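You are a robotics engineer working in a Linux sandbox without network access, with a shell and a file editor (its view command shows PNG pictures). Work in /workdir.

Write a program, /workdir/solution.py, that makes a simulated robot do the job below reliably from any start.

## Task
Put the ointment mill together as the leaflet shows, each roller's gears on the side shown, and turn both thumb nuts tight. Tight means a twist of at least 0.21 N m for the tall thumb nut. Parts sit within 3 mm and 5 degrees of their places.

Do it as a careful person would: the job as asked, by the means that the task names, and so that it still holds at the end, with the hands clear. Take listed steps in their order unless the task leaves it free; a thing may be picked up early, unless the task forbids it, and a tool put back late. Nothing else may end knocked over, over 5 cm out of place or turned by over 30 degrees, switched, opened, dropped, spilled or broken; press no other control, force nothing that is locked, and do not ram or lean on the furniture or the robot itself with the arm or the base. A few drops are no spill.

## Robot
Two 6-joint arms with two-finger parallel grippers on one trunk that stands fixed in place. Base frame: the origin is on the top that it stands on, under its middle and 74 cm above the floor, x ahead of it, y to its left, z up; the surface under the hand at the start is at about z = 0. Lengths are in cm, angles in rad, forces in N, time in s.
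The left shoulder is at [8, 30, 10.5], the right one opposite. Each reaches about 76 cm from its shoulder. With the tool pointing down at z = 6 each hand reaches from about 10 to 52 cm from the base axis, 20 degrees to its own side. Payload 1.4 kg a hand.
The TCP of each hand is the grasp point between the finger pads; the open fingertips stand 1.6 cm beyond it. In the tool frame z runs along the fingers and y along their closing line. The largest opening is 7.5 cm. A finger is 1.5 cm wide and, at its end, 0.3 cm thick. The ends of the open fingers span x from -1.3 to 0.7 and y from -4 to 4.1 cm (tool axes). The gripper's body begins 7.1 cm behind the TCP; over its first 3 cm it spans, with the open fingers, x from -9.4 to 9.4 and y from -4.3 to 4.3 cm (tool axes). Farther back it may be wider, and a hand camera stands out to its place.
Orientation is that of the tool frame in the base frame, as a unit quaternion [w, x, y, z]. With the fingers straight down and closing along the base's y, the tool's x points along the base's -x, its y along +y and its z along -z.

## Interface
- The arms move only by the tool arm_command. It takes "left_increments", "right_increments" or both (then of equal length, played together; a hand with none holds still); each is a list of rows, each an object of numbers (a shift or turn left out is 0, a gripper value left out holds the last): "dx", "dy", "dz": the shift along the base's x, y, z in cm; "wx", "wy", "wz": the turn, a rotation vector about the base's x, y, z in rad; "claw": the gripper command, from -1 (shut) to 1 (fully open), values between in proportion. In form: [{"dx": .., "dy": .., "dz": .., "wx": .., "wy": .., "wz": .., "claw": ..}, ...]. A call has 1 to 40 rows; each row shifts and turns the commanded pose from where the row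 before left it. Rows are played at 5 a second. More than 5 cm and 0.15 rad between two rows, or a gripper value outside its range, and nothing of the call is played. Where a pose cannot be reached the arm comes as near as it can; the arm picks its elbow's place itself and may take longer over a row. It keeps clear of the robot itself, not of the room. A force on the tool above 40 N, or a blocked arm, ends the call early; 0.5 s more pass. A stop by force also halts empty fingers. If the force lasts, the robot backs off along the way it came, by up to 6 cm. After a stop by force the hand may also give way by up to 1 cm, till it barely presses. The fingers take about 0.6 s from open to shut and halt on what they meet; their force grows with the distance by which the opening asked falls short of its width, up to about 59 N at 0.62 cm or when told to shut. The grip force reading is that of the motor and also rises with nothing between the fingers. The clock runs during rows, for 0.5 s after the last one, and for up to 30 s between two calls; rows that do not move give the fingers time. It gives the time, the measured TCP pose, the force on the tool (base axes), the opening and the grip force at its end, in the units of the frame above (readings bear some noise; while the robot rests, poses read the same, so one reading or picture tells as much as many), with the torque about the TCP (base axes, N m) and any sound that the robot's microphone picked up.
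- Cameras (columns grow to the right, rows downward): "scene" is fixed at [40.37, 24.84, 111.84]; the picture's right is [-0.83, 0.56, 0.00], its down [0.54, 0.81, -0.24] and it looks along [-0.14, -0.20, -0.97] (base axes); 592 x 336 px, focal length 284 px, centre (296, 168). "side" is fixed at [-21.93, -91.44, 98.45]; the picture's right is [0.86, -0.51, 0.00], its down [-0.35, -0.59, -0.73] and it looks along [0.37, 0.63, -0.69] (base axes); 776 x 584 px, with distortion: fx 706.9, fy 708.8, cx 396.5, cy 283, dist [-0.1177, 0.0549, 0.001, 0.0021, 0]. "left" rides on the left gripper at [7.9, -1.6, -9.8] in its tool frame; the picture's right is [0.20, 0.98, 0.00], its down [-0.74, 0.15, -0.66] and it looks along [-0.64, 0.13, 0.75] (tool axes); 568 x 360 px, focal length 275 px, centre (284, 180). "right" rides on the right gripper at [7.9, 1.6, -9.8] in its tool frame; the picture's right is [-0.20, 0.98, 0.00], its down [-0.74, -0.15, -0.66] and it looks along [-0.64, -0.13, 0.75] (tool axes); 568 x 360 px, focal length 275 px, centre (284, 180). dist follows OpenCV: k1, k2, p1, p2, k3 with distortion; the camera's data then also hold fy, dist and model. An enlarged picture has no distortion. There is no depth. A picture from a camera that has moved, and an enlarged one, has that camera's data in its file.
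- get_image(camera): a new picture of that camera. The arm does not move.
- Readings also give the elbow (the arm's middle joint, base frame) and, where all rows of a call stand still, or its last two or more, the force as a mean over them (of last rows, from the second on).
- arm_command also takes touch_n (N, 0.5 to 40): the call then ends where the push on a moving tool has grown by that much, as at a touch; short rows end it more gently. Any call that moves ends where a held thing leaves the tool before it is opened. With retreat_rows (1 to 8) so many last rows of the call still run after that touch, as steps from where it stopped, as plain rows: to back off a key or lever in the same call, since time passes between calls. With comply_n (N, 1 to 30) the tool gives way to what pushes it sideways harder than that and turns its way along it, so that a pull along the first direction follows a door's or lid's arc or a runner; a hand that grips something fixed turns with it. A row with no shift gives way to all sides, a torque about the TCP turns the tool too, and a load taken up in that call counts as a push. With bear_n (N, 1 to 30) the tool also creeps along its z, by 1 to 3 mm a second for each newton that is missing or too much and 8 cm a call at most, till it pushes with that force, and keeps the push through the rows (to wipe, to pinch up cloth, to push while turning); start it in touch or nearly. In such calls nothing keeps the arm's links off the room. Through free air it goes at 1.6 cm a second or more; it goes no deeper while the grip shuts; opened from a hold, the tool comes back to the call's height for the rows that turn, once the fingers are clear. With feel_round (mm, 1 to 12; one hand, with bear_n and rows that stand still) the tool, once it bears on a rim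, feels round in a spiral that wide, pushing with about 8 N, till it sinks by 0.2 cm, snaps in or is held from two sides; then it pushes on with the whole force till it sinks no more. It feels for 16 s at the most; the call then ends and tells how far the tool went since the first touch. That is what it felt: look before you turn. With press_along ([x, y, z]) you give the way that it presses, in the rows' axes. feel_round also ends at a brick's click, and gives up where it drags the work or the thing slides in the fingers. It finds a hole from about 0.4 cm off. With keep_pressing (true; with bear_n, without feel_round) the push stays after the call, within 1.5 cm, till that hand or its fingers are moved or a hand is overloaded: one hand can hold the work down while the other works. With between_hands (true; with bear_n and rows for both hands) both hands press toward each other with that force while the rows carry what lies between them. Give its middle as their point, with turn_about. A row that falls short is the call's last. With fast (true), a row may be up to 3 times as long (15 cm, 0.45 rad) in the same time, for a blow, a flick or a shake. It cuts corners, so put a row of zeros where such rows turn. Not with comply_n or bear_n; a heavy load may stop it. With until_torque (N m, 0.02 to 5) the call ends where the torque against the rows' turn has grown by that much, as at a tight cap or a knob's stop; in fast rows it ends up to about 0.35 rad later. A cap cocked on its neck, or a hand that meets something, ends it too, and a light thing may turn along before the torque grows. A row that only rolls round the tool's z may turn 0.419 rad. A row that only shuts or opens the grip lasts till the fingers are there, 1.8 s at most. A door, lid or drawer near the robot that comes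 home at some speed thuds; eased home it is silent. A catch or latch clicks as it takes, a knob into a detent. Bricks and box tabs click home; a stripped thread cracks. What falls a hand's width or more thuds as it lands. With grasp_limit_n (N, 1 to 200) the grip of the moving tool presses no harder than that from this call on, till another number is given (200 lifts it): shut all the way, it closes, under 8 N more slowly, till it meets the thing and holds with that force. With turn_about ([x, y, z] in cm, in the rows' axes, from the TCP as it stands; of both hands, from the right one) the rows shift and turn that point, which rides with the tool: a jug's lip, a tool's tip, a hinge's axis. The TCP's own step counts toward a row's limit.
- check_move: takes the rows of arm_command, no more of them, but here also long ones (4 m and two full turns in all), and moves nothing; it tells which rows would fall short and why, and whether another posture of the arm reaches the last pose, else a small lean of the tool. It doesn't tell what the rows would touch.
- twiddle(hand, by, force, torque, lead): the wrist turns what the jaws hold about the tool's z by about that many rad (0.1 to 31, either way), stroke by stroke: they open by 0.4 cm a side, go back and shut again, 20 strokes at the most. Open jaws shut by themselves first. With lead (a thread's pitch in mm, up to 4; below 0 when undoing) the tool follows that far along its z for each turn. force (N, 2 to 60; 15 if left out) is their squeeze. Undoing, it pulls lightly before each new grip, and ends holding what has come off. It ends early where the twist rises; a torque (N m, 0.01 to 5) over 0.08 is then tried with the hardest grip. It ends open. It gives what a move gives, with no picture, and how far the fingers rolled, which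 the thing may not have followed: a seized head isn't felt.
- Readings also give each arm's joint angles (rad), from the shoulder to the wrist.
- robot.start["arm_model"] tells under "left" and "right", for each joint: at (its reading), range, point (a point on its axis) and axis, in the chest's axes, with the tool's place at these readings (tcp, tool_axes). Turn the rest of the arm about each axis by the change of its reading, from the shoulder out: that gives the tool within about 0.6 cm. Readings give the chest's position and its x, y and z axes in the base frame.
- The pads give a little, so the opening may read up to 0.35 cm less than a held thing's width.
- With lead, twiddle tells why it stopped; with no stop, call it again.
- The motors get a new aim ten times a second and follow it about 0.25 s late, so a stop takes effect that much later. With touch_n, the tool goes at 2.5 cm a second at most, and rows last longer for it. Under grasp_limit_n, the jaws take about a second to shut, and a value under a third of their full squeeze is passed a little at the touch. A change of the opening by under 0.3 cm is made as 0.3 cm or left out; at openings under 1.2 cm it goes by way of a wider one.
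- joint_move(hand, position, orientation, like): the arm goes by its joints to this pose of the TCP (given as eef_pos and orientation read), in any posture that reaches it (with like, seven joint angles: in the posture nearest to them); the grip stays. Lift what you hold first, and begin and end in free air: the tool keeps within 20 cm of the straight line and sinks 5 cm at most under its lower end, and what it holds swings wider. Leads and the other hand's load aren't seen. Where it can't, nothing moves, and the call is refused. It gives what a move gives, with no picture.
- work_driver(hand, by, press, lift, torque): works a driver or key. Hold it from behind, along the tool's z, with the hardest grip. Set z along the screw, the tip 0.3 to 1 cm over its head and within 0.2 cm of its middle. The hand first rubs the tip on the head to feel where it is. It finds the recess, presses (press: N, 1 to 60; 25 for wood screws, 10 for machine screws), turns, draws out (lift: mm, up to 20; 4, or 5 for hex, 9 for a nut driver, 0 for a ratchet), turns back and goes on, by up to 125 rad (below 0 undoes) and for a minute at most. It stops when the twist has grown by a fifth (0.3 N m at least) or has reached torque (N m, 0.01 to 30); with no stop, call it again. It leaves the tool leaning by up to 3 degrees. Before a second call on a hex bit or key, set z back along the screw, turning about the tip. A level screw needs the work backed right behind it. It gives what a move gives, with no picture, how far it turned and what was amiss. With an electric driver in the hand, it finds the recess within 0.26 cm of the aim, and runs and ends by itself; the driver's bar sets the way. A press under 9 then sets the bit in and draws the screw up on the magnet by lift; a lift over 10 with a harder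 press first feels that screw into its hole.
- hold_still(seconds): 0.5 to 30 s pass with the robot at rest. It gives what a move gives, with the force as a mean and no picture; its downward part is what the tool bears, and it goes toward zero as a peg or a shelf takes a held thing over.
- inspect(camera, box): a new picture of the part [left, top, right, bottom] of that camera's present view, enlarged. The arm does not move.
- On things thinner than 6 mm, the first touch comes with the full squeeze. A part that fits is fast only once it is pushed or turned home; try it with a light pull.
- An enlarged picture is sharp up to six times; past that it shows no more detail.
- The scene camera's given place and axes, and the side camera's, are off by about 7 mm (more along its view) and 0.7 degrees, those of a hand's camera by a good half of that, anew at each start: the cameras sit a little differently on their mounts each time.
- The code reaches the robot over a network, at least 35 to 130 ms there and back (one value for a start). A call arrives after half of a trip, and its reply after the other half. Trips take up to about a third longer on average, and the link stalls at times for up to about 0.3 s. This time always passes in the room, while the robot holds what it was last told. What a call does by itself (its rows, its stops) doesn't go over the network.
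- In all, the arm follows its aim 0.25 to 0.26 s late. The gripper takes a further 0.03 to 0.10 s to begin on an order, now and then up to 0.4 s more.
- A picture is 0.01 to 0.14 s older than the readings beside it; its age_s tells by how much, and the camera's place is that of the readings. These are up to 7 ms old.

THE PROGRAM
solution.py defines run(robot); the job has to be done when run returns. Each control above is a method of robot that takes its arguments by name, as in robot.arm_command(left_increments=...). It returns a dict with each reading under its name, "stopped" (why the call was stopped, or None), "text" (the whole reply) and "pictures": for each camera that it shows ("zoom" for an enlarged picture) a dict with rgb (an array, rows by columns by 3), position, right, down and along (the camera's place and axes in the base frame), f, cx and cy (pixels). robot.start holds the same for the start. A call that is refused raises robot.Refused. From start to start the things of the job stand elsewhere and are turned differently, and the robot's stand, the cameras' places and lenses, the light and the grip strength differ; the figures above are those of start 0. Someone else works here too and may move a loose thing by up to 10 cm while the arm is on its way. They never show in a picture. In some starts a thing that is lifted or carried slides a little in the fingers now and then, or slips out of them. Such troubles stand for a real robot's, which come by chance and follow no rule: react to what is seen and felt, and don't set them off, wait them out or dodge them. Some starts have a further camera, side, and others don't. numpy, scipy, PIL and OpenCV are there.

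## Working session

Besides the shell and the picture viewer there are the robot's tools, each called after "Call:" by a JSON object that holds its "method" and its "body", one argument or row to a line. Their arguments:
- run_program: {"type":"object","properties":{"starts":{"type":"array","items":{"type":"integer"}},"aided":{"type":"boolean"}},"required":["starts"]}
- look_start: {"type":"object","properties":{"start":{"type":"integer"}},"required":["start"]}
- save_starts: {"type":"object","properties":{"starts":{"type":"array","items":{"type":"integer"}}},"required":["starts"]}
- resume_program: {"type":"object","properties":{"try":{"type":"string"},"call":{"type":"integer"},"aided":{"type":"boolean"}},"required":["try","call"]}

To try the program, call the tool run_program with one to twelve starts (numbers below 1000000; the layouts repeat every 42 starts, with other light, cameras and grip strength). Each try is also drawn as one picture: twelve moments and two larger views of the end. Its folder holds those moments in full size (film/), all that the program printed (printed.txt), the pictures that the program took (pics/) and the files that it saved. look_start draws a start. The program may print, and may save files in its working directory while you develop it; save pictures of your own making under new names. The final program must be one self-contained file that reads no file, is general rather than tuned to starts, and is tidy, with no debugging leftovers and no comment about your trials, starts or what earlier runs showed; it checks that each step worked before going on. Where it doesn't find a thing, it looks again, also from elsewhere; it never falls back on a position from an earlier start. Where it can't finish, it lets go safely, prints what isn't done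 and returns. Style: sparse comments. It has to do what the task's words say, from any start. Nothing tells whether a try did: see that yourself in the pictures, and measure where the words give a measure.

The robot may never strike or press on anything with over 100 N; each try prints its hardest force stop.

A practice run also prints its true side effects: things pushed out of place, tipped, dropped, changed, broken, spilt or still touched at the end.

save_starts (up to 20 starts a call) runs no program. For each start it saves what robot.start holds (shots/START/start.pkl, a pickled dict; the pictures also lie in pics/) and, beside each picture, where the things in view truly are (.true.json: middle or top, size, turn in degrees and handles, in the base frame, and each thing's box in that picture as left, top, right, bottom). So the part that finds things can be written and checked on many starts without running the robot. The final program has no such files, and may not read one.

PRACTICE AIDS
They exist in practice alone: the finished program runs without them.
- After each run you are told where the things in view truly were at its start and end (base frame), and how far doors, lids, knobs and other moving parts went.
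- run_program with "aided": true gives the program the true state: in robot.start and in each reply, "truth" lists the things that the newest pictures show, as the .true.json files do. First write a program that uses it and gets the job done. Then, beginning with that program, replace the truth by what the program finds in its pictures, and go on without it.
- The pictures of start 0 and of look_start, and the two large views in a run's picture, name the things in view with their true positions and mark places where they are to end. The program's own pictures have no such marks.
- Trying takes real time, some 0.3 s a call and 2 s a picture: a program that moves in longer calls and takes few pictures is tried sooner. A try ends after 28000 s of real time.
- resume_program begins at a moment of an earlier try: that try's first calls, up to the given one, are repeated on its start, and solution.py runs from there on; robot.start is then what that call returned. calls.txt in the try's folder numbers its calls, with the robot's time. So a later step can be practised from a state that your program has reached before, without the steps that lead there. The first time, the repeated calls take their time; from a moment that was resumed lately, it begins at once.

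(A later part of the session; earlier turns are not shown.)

```bash
cd /workdir && cat src/f_bench.py
```

```text
# ---------------------------------------------------------------- the bench: what is where, and ways round it

FIXTURES = Model([drum((0, 0), 6.5, 2, 0, 8), box((-12, 3.5), (-3.5, 3.5), (0, 60))]
                 + [box((2, 10), (19.5 * s, 40.5 * s), (0, 1)) for s in BOTH] + [drum((6, 30 * s), 5, 2, 0, 13) for s in BOTH])
KEEP_OUT = Model(FIXTURES.solids + [box((1.7, 10.3), (18.7 * s, 41.3 * s), (0, 6.3)) for s in BOTH])
WALL_X, ARM_BERTH, OWN_BERTH = 69.5, 4.0, 0.5
WORK_AREA = Model([box((7, 66), (-68, 68), (0, 1))])
LEVERS = np.array([40, 40, 35, 25, 20, 15])


class Thing:
    def __init__(self, kind, T):
        self.kind, self.model, self.T = kind, kind.model, T
        self.fitted = False


def lump(x, y, turn, half, height):
    """Something unknown that has to be kept clear of."""
    return Thing(Kind("other thing", Model([box(*np.outer(half, BOTH), (0, height))]), None), shift(x, y) @ rz(turn))


@functools.lru_cache(None)
def landmark(frame, *parts):
    return joined([(thing.model, inv(frame.T) @ thing.T) for thing in (frame, *parts)])


class Bench:
    def __init__(self, robot):
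        self.robot = robot
        self.arms = [Arm(robot, "left", 1), Arm(robot, "right", -1)]
        self.things, self.known, self.frame, self.plan = [], [], None, None
        self.unsteady = {BAR, NUT}
        self.scene_shift = np.eye(4)
        self.table_colours = {}

    @property
    def wall(self):
        """How far ahead there is room for sure: the leaflet stands before the wall."""
        return max([WALL_X] + [apply(t.T, t.model.corners)[:, 0].max() - 1 for t in self.things if t.kind is LEAFLET])

    def besides(self, *ignored):
        return [thing for thing in self.things if thing not in ignored]

    def forget(self, thing):
        self.known = [other for other in self.known if other is not thing]

    def rests(self, kind):
        """The ways in which such a thing may be lying by now."""
        return kind.rests if kind in self.unsteady else kind.rests[:1]

    def other(self, arm):
        return self.arms[arm is self.arms[0]]

    def clearance(self, arm, q, opening=None, ignored=None, coarse=False):
        """The least room round the arm, for each row of joint angles. The coarse check also takes in the load."""
        hand = arm.hand[0] if opening is None else hand_model(arm.side, round(opening, 1))[0]
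        points = hand.skin[::3 if coarse else 1]
        spare = np.minimum(0.07 * norm(points[:, ::2] - (0, 1.6), axis=1), 0.7)
        if coarse and arm.load:
            load = apply(arm.hold, arm.load.model.skin[::2])
            points, spare = np.vstack([points, load]), np.r_[spare, np.zeros(len(load))]
        frames = arm.links(q)
        P = np.hstack([apply(frames[3], points)] + [apply(T, link.skin[::12]) for link, T in zip(LINKS[1:], frames[1:])])
        spare = np.r_[spare, np.zeros(P.shape[1] - len(spare))]
        room = np.minimum(P[..., 2], self.wall - P[..., 0])
        upper = LINKS[0].distance(apply(inv(frames[0]), P[:, :len(points)]).reshape(-1, 3), 0).reshape(len(P), -1)
        room[:, :len(points)] = np.minimum(room[:, :len(points)], upper - OWN_BERTH)
        P, room = P.reshape(-1, 3), room.ravel()
        other = self.other(arm)
        obstacles = [(t.model, t.T, 0) for t in self.besides(ignored, arm.load)] + [(KEEP_OUT, np.eye(4), OWN_BERTH)]
        for model, T, berth in obstacles + [(*part, ARM_BERTH) for part in other.body(other.q if coarse else other.stance())]:
            corners = apply(T, model.corners)
            near = np.flatnonzero(P[:, 2] < corners[:, 2].max() + 3 + berth)
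            near = near[((P[near] > corners.min(0) - 3 - berth) & (P[near] < corners.max(0) + 3 + berth)).all(1)]
            if len(near):
                room[near] = np.minimum(room[near], model.distance(apply(inv(T), P[near]), 3 + berth) - berth)
        return np.minimum((room.reshape(len(q), -1) - spare).min(1), 2.3)

    def route(self, arm, goal, berth=2.0):
        """Rows of joint angles that lead to the goal, clear of everything and well over the table."""
        ends = np.array([arm.q, goal])
        at_ends, tips = self.clearance(arm, ends, coarse=True), arm.fk(ends)[:, :3, 3]
        low = apply(arm.hold, arm.load.model.corners) if arm.load else np.array([(0, y, 1.6) for y in (-4, 4)])
        floors = apply(arm.fk(ends), low)[..., 2].min(1)

        def free(q):
            T = arm.fk(q)
            away = norm(T[:, None, :3, 3] - tips, axis=2)
            fine = (arm.reserve(q) > min(0, arm.reserve(ends).min()) - 0.01) & (T[:, 2, 3] < 48)
            fine &= apply(T, low)[..., 2].min(1) > np.minimum((floors - 0.3 + 0.5 * away).min(1), 8)
            if fine.any():
                needed = np.minimum((at_ends - 0.25 + 0.1 * berth * away[fine]).min(1), berth)
                fine[fine] = self.clearance(arm, q[fine], coarse=True) > needed
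            return fine

        def rows(corners):
            marks, stops = np.r_[0, np.cumsum(norm(np.diff(corners, axis=0) * LEVERS, axis=1))], [0.0]
            while stops[-1] < marks[-1] or len(stops) < 2:
                stops.append(stops[-1] + min(3.2, 0.9 + 0.35 * min(stops[-1], marks[-1] - stops[-1])))
            return np.array([np.interp(stops[1:], marks, angles) for angles in corners.T]).T

        @functools.lru_cache(None)
        def snags(a, b):
            q = rows(nodes[[a, b]])
            return q[~free(q)]

        if free(rows(ends)).all():
            return rows(ends)
        nodes = ends[0] + rng.uniform(-0.25, 1.25, (700, 1)).clip(0, 1) * (goal - ends[0])
        sizes = rng.uniform(0.1, 1.3, (700, 1))
        nodes += sizes * rng.normal((0, -0.25, -0.3, 0, 0, 0), (0.2, 0.35, 0.35, 0.3, 0.25, 0.4), (700, 6))
        above = rng.normal(0, 1.5, (100, 3)) + rng.uniform(2, 16, (100, 1)) * EZ
        nodes[:100] = arm.reach(shift(*above.T) @ arm.fk(np.tile(ends, (50, 1))))
        nodes = np.vstack([ends, nodes[free(nodes)]])
        lengths = norm((nodes[:, None] - nodes) * LEVERS, axis=2) + 1e-6
        costs = lengths ** 1.15 + 2
        for _ in range(120):
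            onward, chain = dijkstra(costs, indices=1, return_predecessors=True)[1], [0]
            while chain[-1] != 1:
                chain.append(onward[chain[-1]])
            blocked = next((pair for pair in zip(chain, chain[1:]) if len(snags(*pair))), None)
            if not blocked:
                short = [0]
                while short[-1] != 1:
                    short.append(next(node for node in chain[::-1] if not len(snags(short[-1], node))))
                return rows(nodes[short])
            squares = (((nodes - snags(*blocked)[len(snags(*blocked)) // 2]) * LEVERS) ** 2).sum(1)
            along = (squares - squares[:, None]) / (2 * lengths) + lengths / 2
            costs += 40 * np.exp((along ** 2 - squares - (along - along.clip(0, lengths)) ** 2) / 30)
            costs[blocked[::-1]] = 1e6
        if berth < 0.8:
            raise Trouble(f"the {arm.name} arm finds no free way")
        return self.route(arm, goal, 0.6 * berth)

    def travel(self, arm, goal):
        if not self.other(arm).load:
            self.stand(self.other(arm))
        arm.follow(self.route(arm, goal))
        arm.renew_aim()

    def stand(self, arm, stance=0):
        goal = arm.stance(stance)
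        if abs(goal - arm.q).max() > 0.1:
            arm.correction = np.eye(4)
            arm.follow(self.route(arm, goal))
            arm.jump(goal)

    # ------------------------------------------------------------ looking from above

    def photograph(self, plan):
        """Adds to the plan what the scene camera now sees of the table and the plan still lacks."""
        picture = self.robot.start["pictures"]["scene"]
        whole = View(picture["rgb"], self.scene_shift @ camera_pose(picture), picture["f"], (picture["cx"], picture["cy"]))
        plan = plan or Plan(whole.eye)
        wanted = ~plan.seen & ~plan.shade([(FIXTURES, np.eye(4))] + [part for arm in self.arms for part in arm.body(arm.q)], 9)
        ground = plan.ground(np.argwhere(wanted[::8, ::8])[:, ::-1] * 8.0)
        uv = whole.project(ground[(ground[:, 0] > 5) & (ground[:, 0] < 73) & (abs(ground[:, 1]) < 75)])
        uv = uv[((uv > 1) & (uv < whole.size - 1)).all(1)]
        tile = whole.size / max(1.0, plan.f / whole.f)
        for centre in np.unique(uv // (tile - 2), axis=0) * (tile - 2) + tile / 2 - 1:
            corner = np.clip(centre - tile / 2, 0, whole.size - tile - 0.01)
            zoom = self.robot.inspect(camera="scene", box=np.r_[corner, corner + tile].clip(0).tolist())["pictures"]["zoom"]
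            plan.paste(View(zoom["rgb"], whole.camera, zoom["f"], (zoom["cx"], zoom["cy"])), wanted)
        middle = np.s_[100:500:4, 250:950:4]
        plan.table_colour = np.median(plan.rgb[middle][plan.seen[middle]], axis=0)
        return plan

    def identify(self, plan):
        """Finds all that stands on the table, and gives the kinds that are missing or doubtful."""
        self.things = list(self.known)
        fitted = [thing for thing in self.known if thing.fitted]
        for stand in (thing for thing in self.known if thing.kind in (FRAME, RACK)):
            T = plan.refit(stand.model, stand.T, 5, [(t.model, t.T, 0) for t in fitted]).T
            if norm(apply(T - stand.T, stand.model.corners), axis=1).max() > 1:
                for thing in fitted * (stand is self.frame) + [stand]:
                    thing.T = T @ inv(stand.T) @ thing.T
        missing = [FRAME, LEAFLET, RACK, *LOOSE]
        for thing in self.things:
            missing.remove(thing.kind)
        missing = [kind for kind in missing if not self.spot(plan, kind, 1.1)]
        for kind in missing:
            if kind.colour not in ("pale", "blue"):
                self.spot(plan, kind, 0.95)
        self.frame = next((t for t in self.things if t.kind is FRAME), None)
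        explained = plan.colours["bare"] | plan.shade([(t.model, t.T) for t in self.things], 8)
        strange = ~grown(explained | ~plan.seen | ~plan.table, 8)
        for contour in cv2.findContours(np.uint8(strange), cv2.RETR_EXTERNAL, cv2.CHAIN_APPROX_SIMPLE)[0]:
            centre, size, angle = cv2.minAreaRect(np.float32(plan.ground(contour[:, 0])[:, :2]))
            half = np.array(size) / 2 + 1
            if half.max() < 12:
                self.things.append(lump(*centre, np.radians(angle), half, min(14, 2.5 * half.min())))
        return missing

    def spot(self, plan, kind, least):
        """Adds a thing of this kind if the plan shows one with at least that merit."""
        covers = [(t.model, t.T, 0) for t in self.things]
        T = self.in_rack(plan, kind) if kind in ROLLERS else None
        if T is None:
            taken = [(RACK_BAY if kind is NUT and t.kind is RACK else t.model, t.T) for t in self.things]
            T = plan.find(FULL_RACK if kind is RACK else kind, self.rests(kind), plan.shade(taken, 3), covers, least)
        if T is not None:
            on_rack = any(t.kind is RACK and t.model.depth(apply(inv(t.T) @ T, [0.15 * EZ]))[0] > 0 for t in self.things)
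            self.things.append(Thing(kind, shift(z=0.45 * on_rack) @ T))
        return T is not None

    def in_rack(self, plan, kind):
        racks = [(FULL_RACK.model, t.T, 0) for t in self.things if t.kind is RACK]
        places = [T @ cradle @ rz(way) for _, T, _ in racks for cradle in CRADLES for way in HALVES]
        shares = [max(plan.painted(kind, T @ shift(x), racks) for x in (-0.6, -0.3, 0, 0.3, 0.6)) for T in places]
        return places[np.argmax(shares)] if places and max(shares) > 0.62 else None

    def survey(self, thorough):
        """Looks the table over, moving the arms to uncover what they hide."""
        plan, stances = None, (0, 0)
        for _ in range(4):
            for arm, stance in zip(self.arms, stances):
                self.stand(arm, stance)
            self.plan = plan = self.photograph(plan)
            missing = self.identify(plan)
            hidden = plan.silhouette(WORK_AREA, np.eye(4)) & ~plan.seen & ~plan.shade([(FIXTURES, np.eye(4))], 9)
            shades = [[hidden & plan.shade(arm.body(arm.stance(i)), 9) for i in range(len(STANCES))] for arm in self.arms]
            before, stances = stances, tuple(np.sum(shades, axis=(2, 3)).argmin(1))
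            gain = (hidden & ~shades[0][stances[0]] & ~shades[1][stances[1]]).sum() * Plan.CELL ** 2
            if stances == before or gain < (1 if missing else 15) or not (missing or thorough):
                break
        return missing

    # ------------------------------------------------------------ looking from the hands

    def look(self, arm):
        arm.rest()
        picture = self.robot.get_image(camera=arm.name)["pictures"][arm.name]
        view = View(picture["rgb"], arm.tool @ arm.mount, picture["f"], (picture["cx"], picture["cy"]))
        view.fingers = view.silhouette(arm.hand[1], arm.tool)
        ground = view.ground(np.stack(np.meshgrid(*(np.arange(8.0, n, 16) for n in view.size)), -1).reshape(-1, 2))
        ground = ground[self.plan.shows(ground) & self.plan.at(self.plan.colours["bare"], self.plan.project(ground))]
        ground = ground[view.shows(ground, self.covers(arm))]
        if len(ground) > 15:
            self.table_colours[arm] = np.median(view.at(view.rgb, view.project(ground)), axis=0)
        view.table_colour = self.table_colours.get(arm, self.plan.table_colour)
        return view

    def covers(self, arm, *ignored):
        hands = [(arm.hand[1], arm.tool, 0.2)] + [(a.hand[0], a.tool, 0.7) for a in self.arms if a.load and a is not arm]
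        load = [(arm.load.model, arm.tool @ arm.hold, 0.15)] if arm.load and arm.load not in ignored else []
        near = [t for t in self.besides(arm.load, *ignored) if norm(t.T[:2, 3] - arm.tool[:2, 3]) < 30 and t.kind.colour]
        return hands + load + [(t.model, t.T, 0.0) for t in near]

    def viewpoints(self, arm, target, near, far):
        """Joint angles at which the hand's camera has the target clear of the fingers."""
        def some(lo, hi):
            return rng.uniform(lo, hi, 3000)

        camera = (shift(*target) @ rz(some(-PI, PI)) @ rx(PI + some(0, 0.8)) @ shift(z=-some(near, far))
                  @ rz(some(-PI, PI)) @ ry(some(-0.2, 0.2)) @ rx(-0.27))
        q = arm.ik(camera @ inv(arm.mount))
        q = q[(arm.reserve(q) > 0.08) & (abs(q[:, 4]) < 0.9) & (q[:, 3] > -0.3)][:120]
        return q[self.clearance(arm, q, coarse=True) > 2] if len(q) else q

    def calibrate(self):
        """Finds the joints' offsets, the cameras' seats and the frame's place from views of the frame."""
        start, middle = self.frame.T, shift(*FRAME.model.middle)
        mounts, sights, tips = [arm.mount for arm in self.arms], [], []
        spread = np.r_[1.5, 1.5, 0.015, 2 * ([0.02] * 3 + [0.05] * 3 + [0.3] * 3 + [0.006] * 3)]

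        def misfit(x):
            self.frame.T = start @ shift(x[0], x[1]) @ rz(x[2])
            for arm, mount, own in zip(self.arms, mounts, x[3:].reshape(2, 12)):
                arm.offset, arm.mount = own[:6], mount @ nudge(own[6:])
            gaps = [gap(self.frame.T @ middle, arm.fk(read + arm.offset) @ arm.mount @ seen @ middle)
                    for arm, read, seen in sights]
            gaps += [gap(np.eye(4), arm.mount @ seen) * ([3] * 3 + [0.2] * 3) for arm, seen in tips]
            return np.r_[x / spread / 3, (np.array(gaps) / ([0.25] * 3 + [0.012] * 3)).ravel()]

        def solve():
            misfit(least_squares(misfit, np.zeros(27), x_scale=spread, loss="soft_l1").x)

        for arm in self.arms:
            self.stand(self.other(arm))
            places = self.viewpoints(arm, apply(start, (0, 0, 5)), 20, 36)
            heights = lowest(arm.hand[0], arm.fk(places))
            visited, brightest = [], 0
            for _ in range(11):
                novelty = norm((places[:, None] - visited) * (2, 2, 2, 1.5, 1.5, 0.6), axis=2).min(1) if visited else heights
                best = np.argmax(novelty * (heights > (18 if len(visited) > 1 else 20)))
                self.travel(arm, places[best])
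                heights[best] = 0
                view, covers = self.look(arm), self.covers(arm, self.frame)
                loose = 1.0 if len(visited) < 2 else 0.3
                guess = view.search(FRAME.model, self.frame.T @ rz(np.linspace(-0.12, 0.12, 5) * loose), 6 * loose, covers)[0]
                T, share, _ = view.fit(FRAME.model, guess, [2] * 3 + [0.08] * 3, covers, reaches=(14, 12, 10, 7, 5, 4, 3, 3))
                if share > 0.48:
                    visited.append(arm.q)
                    sights.append((arm, arm.read, inv(view.camera) @ T))
                    solve()
                brightest = np.maximum(brightest, view.rgb)
                if len(visited) == 6:
                    break
            if len(visited) < 4:
                raise Trouble(f"the {arm.name} hand's camera does not make out the frame")
            view, ends = View(brightest, arm.mount, view.f, view.centre), Model(fingers(arm.opening, 2), step=0.08)
            T, share, _ = view.fit(ends, np.eye(4), [0.5] * 3 + [0.004] * 3, start=view.search(ends, [np.eye(4)], 0.8)[0])
            if share > 0.25:
                tips.append((arm, inv(arm.mount) @ T))
                solve()
        self.scene_shift = shift(*self.frame.T[:2, 3] - start[:2, 3])
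        for thing in self.besides(self.frame):
            thing.T = self.scene_shift @ thing.T
        self.known = [thing for thing in self.things if thing.kind in (FRAME, LEAFLET, RACK)]

    def locate(self, arm, thing, reach):
        """Measures where a thing stands, near where it was last seen. Tells whether it stands much as was thought."""
        view, covers, kind, before = self.look(arm), self.covers(arm, thing), thing.kind, thing.T
        if kind is PAN and norm(before[:3, 3] - apply(self.frame.T, POCKET)) < 1:  # the walls that hide it also mark its place
            self.anchor(arm, view)
            return True
        found = (functools.partial(view.recognise, self.rests(kind)) if reach > 2 else view.seek)(kind, before, reach, covers)
        if found.share < (0.5 if reach < 1 or view.painted(kind, found.T, covers) > 0.35 else 0.68):
            self.forget(thing)
            raise Trouble(f"the {kind.name} is not where it was seen")
        thing.T, giver, turned = found.T, self.other(arm), norm(gap(before, found.T)[3:]) > 0.5
        if turned and giver.load is thing:
            giver.hold = giver.hold @ rz(PI)
        return not turned and norm(apply(found.T - before, kind.model.corners), axis=1).max() < 3

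    def inspect_load(self, arm, view):
        """Measures how the load sits in the fingers, and tells whether it was made out."""
        model, covers, prior = arm.load.model, self.covers(arm, arm.load), arm.tool @ arm.hold
        if not arm.loaded:
            raise Trouble(f"the {arm.load.kind.name} slipped from the fingers")
        pads = arm.tool @ shift(z=1)
        steady = view.fit(model, prior, (0.06, 0.04, 0.06, 0.01, 0.03, 0.01), covers, prior, pads, (5, 4, 3, 3))
        if steady.count < 20:
            return True
        slip, rounds = (1.0, 6) if steady.share > 0.58 else (2.2, 40)
        spread = (0.5 * slip, 0.1, 0.5 * slip, 0.03, 0.12 * slip, 0.03)
        guesses = view.search(model, pads @ ry(np.arange(-0.2 * slip, 0.21 * slip, 0.1)) @ inv(pads) @ prior, slip, covers)[:3]
        slid = view.best_fit(model, prior, spread, covers, [prior, *guesses], pads, rounds, 0.35 * slip, arm.load.kind)
        needed = max(steady.share + 0.07, 0.4 + 6 / np.clip(slid.count, 1, 120))
        found = slid if slid.share > needed and slid.count > max(0.7 * steady.count, 35) else steady
        if found.share > 0.4:
            arm.hold = inv(arm.tool) @ found.T
        return found.share > 0.4 or found.count < 40

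    def anchor(self, arm, view):
        """Corrects the arm's place by where its camera sees the frame and the parts that sit snugly on it."""
        def near(guess):
            moved = [(other, at if growth else guess @ inv(T) @ at, growth) for other, at, growth in covers]
            return view.best_fit(model, guess, [0.4] * 3 + [0.012] * 3, moved, [guess, *view.search(model, [guess], 1, moved)])

        parts = [self.frame] + [t for t in self.things if t.fitted and t.kind in (BAR, HOPPER)]
        model, covers, T = landmark(*parts), self.covers(arm, *parts), self.frame.T
        found = near(T)
        if found.share < 0.68:
            depths = shift(*np.outer(unit(apply(T, model.middle) - view.eye), np.linspace(-2.4, 2.4, 9))) @ T
            rivals = [match for match in map(near, view.search(model, depths, 3, covers)) if match.count > 80]
            found = max([found, *rivals], key=lambda match: match.share + 0.07 * (match is found))
        if found.share > 0.57 and found.count > 50:
            correction = T @ inv(found.T)
            arm.correction, view.camera = correction @ arm.correction, correction @ view.camera

    def overviews(self, arm, target, near, far):
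        """Views of a place on the mill from up to three sides."""
        places = sorted(self.viewpoints(arm, target, near, far), key=lambda q: -(arm.fk(q) @ arm.mount)[2, 3])
        for place in places[:12:4]:
            self.travel(arm, place)
            yield self.look(arm)

    def hunt(self, thing):
        """Looks for a thing that has fallen on the mill or against it, round where it was last held."""
        kind, model, middle = thing.kind, thing.model, apply(thing.T, thing.model.middle)
        P = np.vstack([apply(t.T, t.model.skin) for t in self.known])
        places = rng.normal(middle[:2], 3, (2500, 2))
        levels = [P[norm(P[:, :2] - place, axis=1) < 0.4 * model.radius + 0.6, 2].max(initial=1) - 1 for place in places]
        rests, ways = rng.choice(kind.rests, 2500), rng.normal(0, (0.2, 0.2, 3 if kind is NUT else 0.4), (2500, 3)).T
        length = np.argmax(model.hi - model.lo)
        heading = np.arctan2(thing.T[1, length], thing.T[0, length]) - length * PI / 2
        turned = rx(ways[0]) @ ry(ways[1]) @ rz(ways[2] + heading) @ rests @ shift(*-model.middle)
        poses = shift(*places.T, levels - lowest(model, turned)) @ turned
        self.things.append(lump(*middle[:2], 0, [model.radius + 2] * 2, max(levels) + 4))
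        arm, sights = self.arms[int(middle[1] < 0)], []
        with contextlib.suppress(Trouble):
            for view in self.overviews(arm, np.r_[middle[:2], np.median(levels)], 22, 32):
                self.anchor(arm, view)
                sights.append((view, self.covers(arm, *(t for t in self.besides(*self.known) if t.kind is kind))))
        self.things.pop()
        found = []
        for first, (view, covers) in enumerate(sights):
            view.mute(kind, covers)
            for T in view.search(model, poses[first::len(sights)], 3.5)[:15]:
                for other, hidden in (sights * 3)[first:][:2 * len(sights)]:
                    T = other.fit(model, T, [0.7] * 3 + [0.15] * 3, hidden).T
                _, shares, counts = zip(*(other.fit(model, T, [0.15] * 3 + [0.02] * 3, hidden) for other, hidden in sights))
                paint = np.mean([other.painted(kind, T, hidden) for other, hidden in sights]) if kind in (BAR, NUT) else 1
                if paint > 0.42 and max(t.model.depth(apply(inv(t.T) @ T, model.skin)).max() for t in self.known) < 0.45:
                    found.append((np.dot(shares, counts) / (sum(counts) + 20), T))
        share, T = max(found, key=lambda entry: entry[0], default=(0, None))
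        if share > 0.55:
            thing.T = T
            twins = [t for t in self.besides(*self.known) if t.model.depth(apply(inv(t.T) @ T, model.skin)).max() > 0
                     and (t.kind is kind or not t.kind.colour)]
            self.things = self.besides(*twins) + [thing]
```

```bash
cd /workdir && cat src/c_parts.py
```

```text
# ---------------------------------------------------------------- the parts (cm; x, y as in the assembled mill)

SLOTS = (6.7, 2.5, -1.7)
STUD_X, STUD_Y, STUD_TOP = 4.6, 6.25, 14.3
FLOOR, WALL_TOP, AXLE = 3.0, 11.5, 8.5
POCKET = (2.22, 0, FLOOR)
TIP = 1.5
UPRIGHT = np.eye(4)[None]


def slotted(lo, hi, slots):
    """The spans that the slots leave standing."""
    ends = sorted([lo, hi] + [slot + 0.55 * s for slot in slots for s in BOTH])
    return zip(ends[::2], ends[1::2])


def pin(centre, foot, top, taper, tip):
    rings = ((0.28, foot), (0.28, top - taper), (tip, top))
    return Solid([(*p, z) for radius, z in rings for p in circle(centre, radius, 12)], smooth=True)


def frame_model():
    solids = [box((-10.1, 10.1), (-8.48, 8.48), (0.5, FLOOR), bevel=0.3),
              box((-4.5, -4.1), (-5.55, 5.55), (FLOOR, 3.38)), box((8.6, 9.1), (-5.55, 5.55), (FLOOR, 5.13))]
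    for s in BOTH:
        y, low, top = (5.55 * s, 6.95 * s), AXLE - 0.5, WALL_TOP
        solids += [pin((-7.35, 6.41 * s), FLOOR, 4.52, 0.3, 0.1), pin((STUD_X, STUD_Y * s), top, STUD_TOP + 0.03, 0.13, 0.19),
                   box((-4.1, 9.1), y, (FLOOR, low))]
        solids += [prism([(low, a), (low, b), (top - 0.3, b), (top, b - 0.3), (top, a + 0.3), (top - 0.3, a)],
                         1, *y, bevel=0.06) for a, b in slotted(-4.1, 9.1, SLOTS)]
    return Model(solids)


def rack_model():
    solids = [box((-7, 7), (-12.42, 12.42), (0, 0.3), bevel=0.1)]
    for s in BOTH:
        x = (5.86 * s, 6.66 * s)
        solids += [box(x, (-12.42, 7.28), (0.3, 3.4))]
        solids += [box(x, y, (3.4, 4.48)) for y in slotted(-12.42, 7.28, [T[1, 3] for T in CRADLES])]
    return Model(solids)


def barrel(centre):
    return drum(centre, 2.08, 0, -5.22, 5.22, bevel=0.25)


def roller_model(*discs):
    end = max(8.28, *(x for _, x, _ in discs))
    return Model([barrel((0, 0)), drum((0, 0), 0.48, 0, -8.28, end)]
                 + [drum((0, 0), radius, 0, a, b, bevel=0.1) for radius, a, b in discs])


def pan_model():
    def ring(inset):
        return [(x * 5.35 + (0.65 - inset) * np.cos(a), y * 4.57 + (0.65 - inset) * np.sin(a))
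                for k, (x, y) in enumerate(((1, 1), (-1, 1), (-1, -1), (1, -1))) for a in (k + np.arange(3) / 2) * PI / 2]
    outer, inner = ring(0), ring(0.2)
    walls = [prism([outer[i - 1], outer[i], inner[i], inner[i - 1]], 2, 0.05, 1.78, bevel=0.13, smooth=True) for i in range(12)]
    return Model(walls + [prism(ring(0.15), 2, 0.12, 0.3, smooth=True)])


def bar_model():
    legs = [box((x - 0.49, x + 0.49), (-0.69, 0.69), (0, 2.41), bevel=0.06) for x in (-4.2, 0, 4.2)]
    return Model([box((-6.2, 6.2), (-0.71, 0.71), (2.41, 3.6), bevel=0.06)] + legs, rim((2.1, 0), 0.377, 3.6))


def hopper_model():
    solids, holes = [], []
    for s in BOTH:
        solids += [box((1.85 * s, 2.19 * s), (-4.79, 4.79), (0, 3.7)), box((-1.85, 1.85), (4.45 * s, 4.79 * s), (0, 3.7)),
                   box((-1.2, 1.2), (4.79 * s, 7.4 * s), (2.0, 2.4))]
        holes += rim((0, STUD_Y * s), 0.397, 2.4)
    return Model(solids, holes)


def nut_model():
    return Model([drum((0, 0), 0.734, 2, 0, 1.58), drum((0, 0), 1.38, 2, 1.58, 2.89, bevel=0.08)], rim((0, 0), 0.33, 2.89))


def chute_model():
    solids, holes = [prism([(1.63, -2.64), (5.26, 2.92), (5.1, 3.02), (1.47, -2.54)], 1, -4.6, 4.6)], []
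    for s in BOTH:
        solids += [prism([(0, -2.8), (0, 2.2), (6.3, 2.2), (6.56, 1.94), (6.56, -0.11), (3.57, -2.8)], 1, 4.6 * s, 5.2 * s,
                         bevel=0.08), box((-1.4, 0.6), (5.2 * s, 7.4 * s), (0, 0.75), bevel=0.06)]
        holes += rim((-0.4, 6.4 * s), 0.375, 0.75)
    return Model(solids, holes)


def fingers(opening, pieces=4):
    sections = ((1.46, -0.53, 0, 0.27), (-1.19, -2.86, 0.02, 0.75), (-3.7, -5.1, 0.3, 1.78), (-5.6, -9.4, 0.3, 2.5),
                (-7.1, -9.4, 0, 1.5))
    return [Solid([(x, s * (opening / 2 + y), z) for z, back, *faces in sections[i:i + 2] for x in (back, 0.58) for y in faces])
            for s in BOTH for i in range(pieces)]


@functools.lru_cache(None)
def hand_model(side, opening):
    """The whole hand, and the part of it that its own camera sees."""
    seen = fingers(opening) + [box((-9.6, 0.7), (-4.3, 4.3), (-9.6, -7.1))]
    rod = [(x, y + a, z + b) for x, y, z in ((-1.5, 0, -12.3), (8, -1.7 * side, -11)) for a, b in circle((0, 0), 0.5, 4)]
    return Model(seen + [prism(circle((-4.4, 0), 3, 8), 2, -17, -9.6), Solid(rod),
                         box((7.4, 9.7), (-0.5 * side, -2.9 * side), (-11.7, -9.3))]), Model(seen)


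def grips_at(points, across, pitches, bite, ways=(0, PI)):
    """Tool poses that come from `across`'s z and close along its y, with the finger ends `bite` past each point."""
    return [shift(*point) @ across @ rz(way) @ ry(PI + pitch) @ shift(z=bite - TIP)
            for point in points for way in ways for pitch in np.radians(pitches)]


def clear_of(model, grips):
    """Those of the grips on a thin wall at which the open fingers keep off the rest of the thing."""
    P = Model(fingers(2.4)).skin
    return [grip for grip in grips if model.depth(apply(grip, P)).max() < -0.35]


def lowest(model, T):
    return (T[..., 2, :3] @ model.corners.T).min(-1) + T[..., 2, 3]


def grounded(model, poses):
    return shift(z=-np.minimum(lowest(model, poses), 0)) @ poses


class Kind:
    """A sort of thing: its shape and colour, its symmetries (turns), how it may come to lie (rests),
    how it may be set down (lays) and how it may be held."""

    def __init__(self, name, model, colour, turns=UPRIGHT, rests=UPRIGHT, lays=None, grips=(), width=0.0, slack=2.0, weight=0.3,
                 painted=None):
        self.name, self.model, self.colour, self.slack, self.weight = name, model, colour, slack, weight
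        self.turns, self.grips, self.painted = turns, np.array(grips), Model(painted) if painted else model
        self.rests, self.lays = grounded(model, rests), grounded(model, rests if lays is None else lays)
        self.widths = np.broadcast_to(width, 3)

    def width(self, grip):
        """How wide it is between the fingers."""
        return self.widths[abs(grip[:3, 1]).argmax()]


def roller(colour, slope, *discs):
    model = roller_model(*discs)
    return Kind(colour + " roller", model, colour, rx(ALL_ROUND), ry([-slope]), width=4.15, slack=1.7, weight=4.6,
                painted=model.solids[2:], grips=grips_at([(0, 0, 0)], rz(0), range(-50, 11, 5), 0.6))


HALVES, ALL_ROUND, PITCHES = np.array([0, PI]), np.arange(48) * PI / 24, range(-50, 21, 10)
CRADLES = [shift(0, y, 3.9) for y in (-9.95, -2.45, 5.05)]
FRAME = Kind("frame", frame_model(), "blue")
LEAFLET = Kind("leaflet", Model([prism([(0, -9.65), (0, 9.65), (26.5, 4.6)], 1, -21, 21)]), "pale")
RACK = Kind("rack", rack_model(), "pale")
FULL_RACK = Kind("rack", Model(RACK.model.solids + [barrel(T[1:3, 3]) for T in CRADLES]), "pale")
RACK_BAY = Model([box((-7, 7), (-12.42, 7.28), (0, 4.48))])
RED = roller("red", 0.032, (2.62, -8.16, -7.24), (3.17, 8.87, 10.09))
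YELLOW = roller("yellow", 0.043, (1.63, -8.16, -7.24), (2.62, 7.24, 8.16))
GREEN = roller("green", 0.0, (1.63, 7.24, 8.16))
ROLLERS = (RED, YELLOW, GREEN)
PAN = Kind("drip pan", pan_model(), "pale", rz(HALVES), width=0.33, slack=1.4, weight=0.8,
           painted=[box((-5.95, 5.95), (-5.15, 5.15), (1.6, 1.75))],
           grips=grips_at([(-5.92, y, 1.2) for y in (-2.6, -1.3, 0, 1.3, 2.6)], rz(PI / 2), PITCHES, 0.5)
           + grips_at([(0, 5.14, 1.2)], rz(0), PITCHES, 0.5))
BAR = Kind("bearing bar", bar_model(), "yellow", rests=rx(np.arange(4) * PI / 2), width=(0, 1.4, 3.6), weight=2.2,
           grips=grips_at([(x, 0, 3.1) for x in (0, -4.2, 4.2)], rz(0), PITCHES, 0.35)
           + [grip for side, z in ((1, 1.8), (2, 1.1), (3, 1.8))
              for grip in grips_at([(x, 0, z) for x in (-4.2, 4.2)], rx(side * PI / 2), PITCHES, 0.2)])
HOPPER = Kind("hopper", hopper_model(), "pale", rz(HALVES), ry([0, PI / 2, PI]), UPRIGHT, width=(4.4, 4.4, 0.4),
              grips=grips_at([(0, 0, 2.4)], rz(PI / 2), PITCHES, 1.0)
              + grips_at([(0, 3.5 * s, 1) for s in BOTH], ry(PI) @ rz(PI / 2), PITCHES, 0.5)
              + clear_of(hopper_model(), grips_at([(0, 6.5 * s, 2.2) for s in BOTH], ry(PI / 2) @ rz(PI / 2), PITCHES, 0.5)))
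NUT_LEAN = 1.21
NUT = Kind("thumb nut", nut_model(), "black", rz(ALL_ROUND), width=2.75, slack=2.4,
           rests=ry([0, NUT_LEAN, PI / 2, PI]), lays=ry([0, NUT_LEAN, -NUT_LEAN, 1.9, -1.9]),
           grips=grips_at([(0, 0, 2.35)], rz(0), range(-110, 111, 10), 0.5, [0])
           + grips_at([(0, 0, 2)], rz(0), range(120, 241, 10), 0.4, [0]))
CHUTE = Kind("chute", chute_model(), "pale", rests=ry([0, 1.41, -PI / 2, -2.3]), lays=UPRIGHT, width=0.6, slack=1.8,
             grips=grips_at([(0.2, 4.9 * s, 5.3) for s in BOTH], rz(0), PITCHES, 0.6)
             + clear_of(chute_model(), grips_at([(-0.7, 4.9 * s, 4.6) for s in BOTH], ry(-1.85), PITCHES, 0.6)
                        + grips_at([(1.4, 4.9 * s, 2) for s in BOTH], ry(1.92), PITCHES, 0.6)))
LOOSE = (*ROLLERS, PAN, CHUTE, HOPPER, BAR, BAR, NUT, NUT)
```

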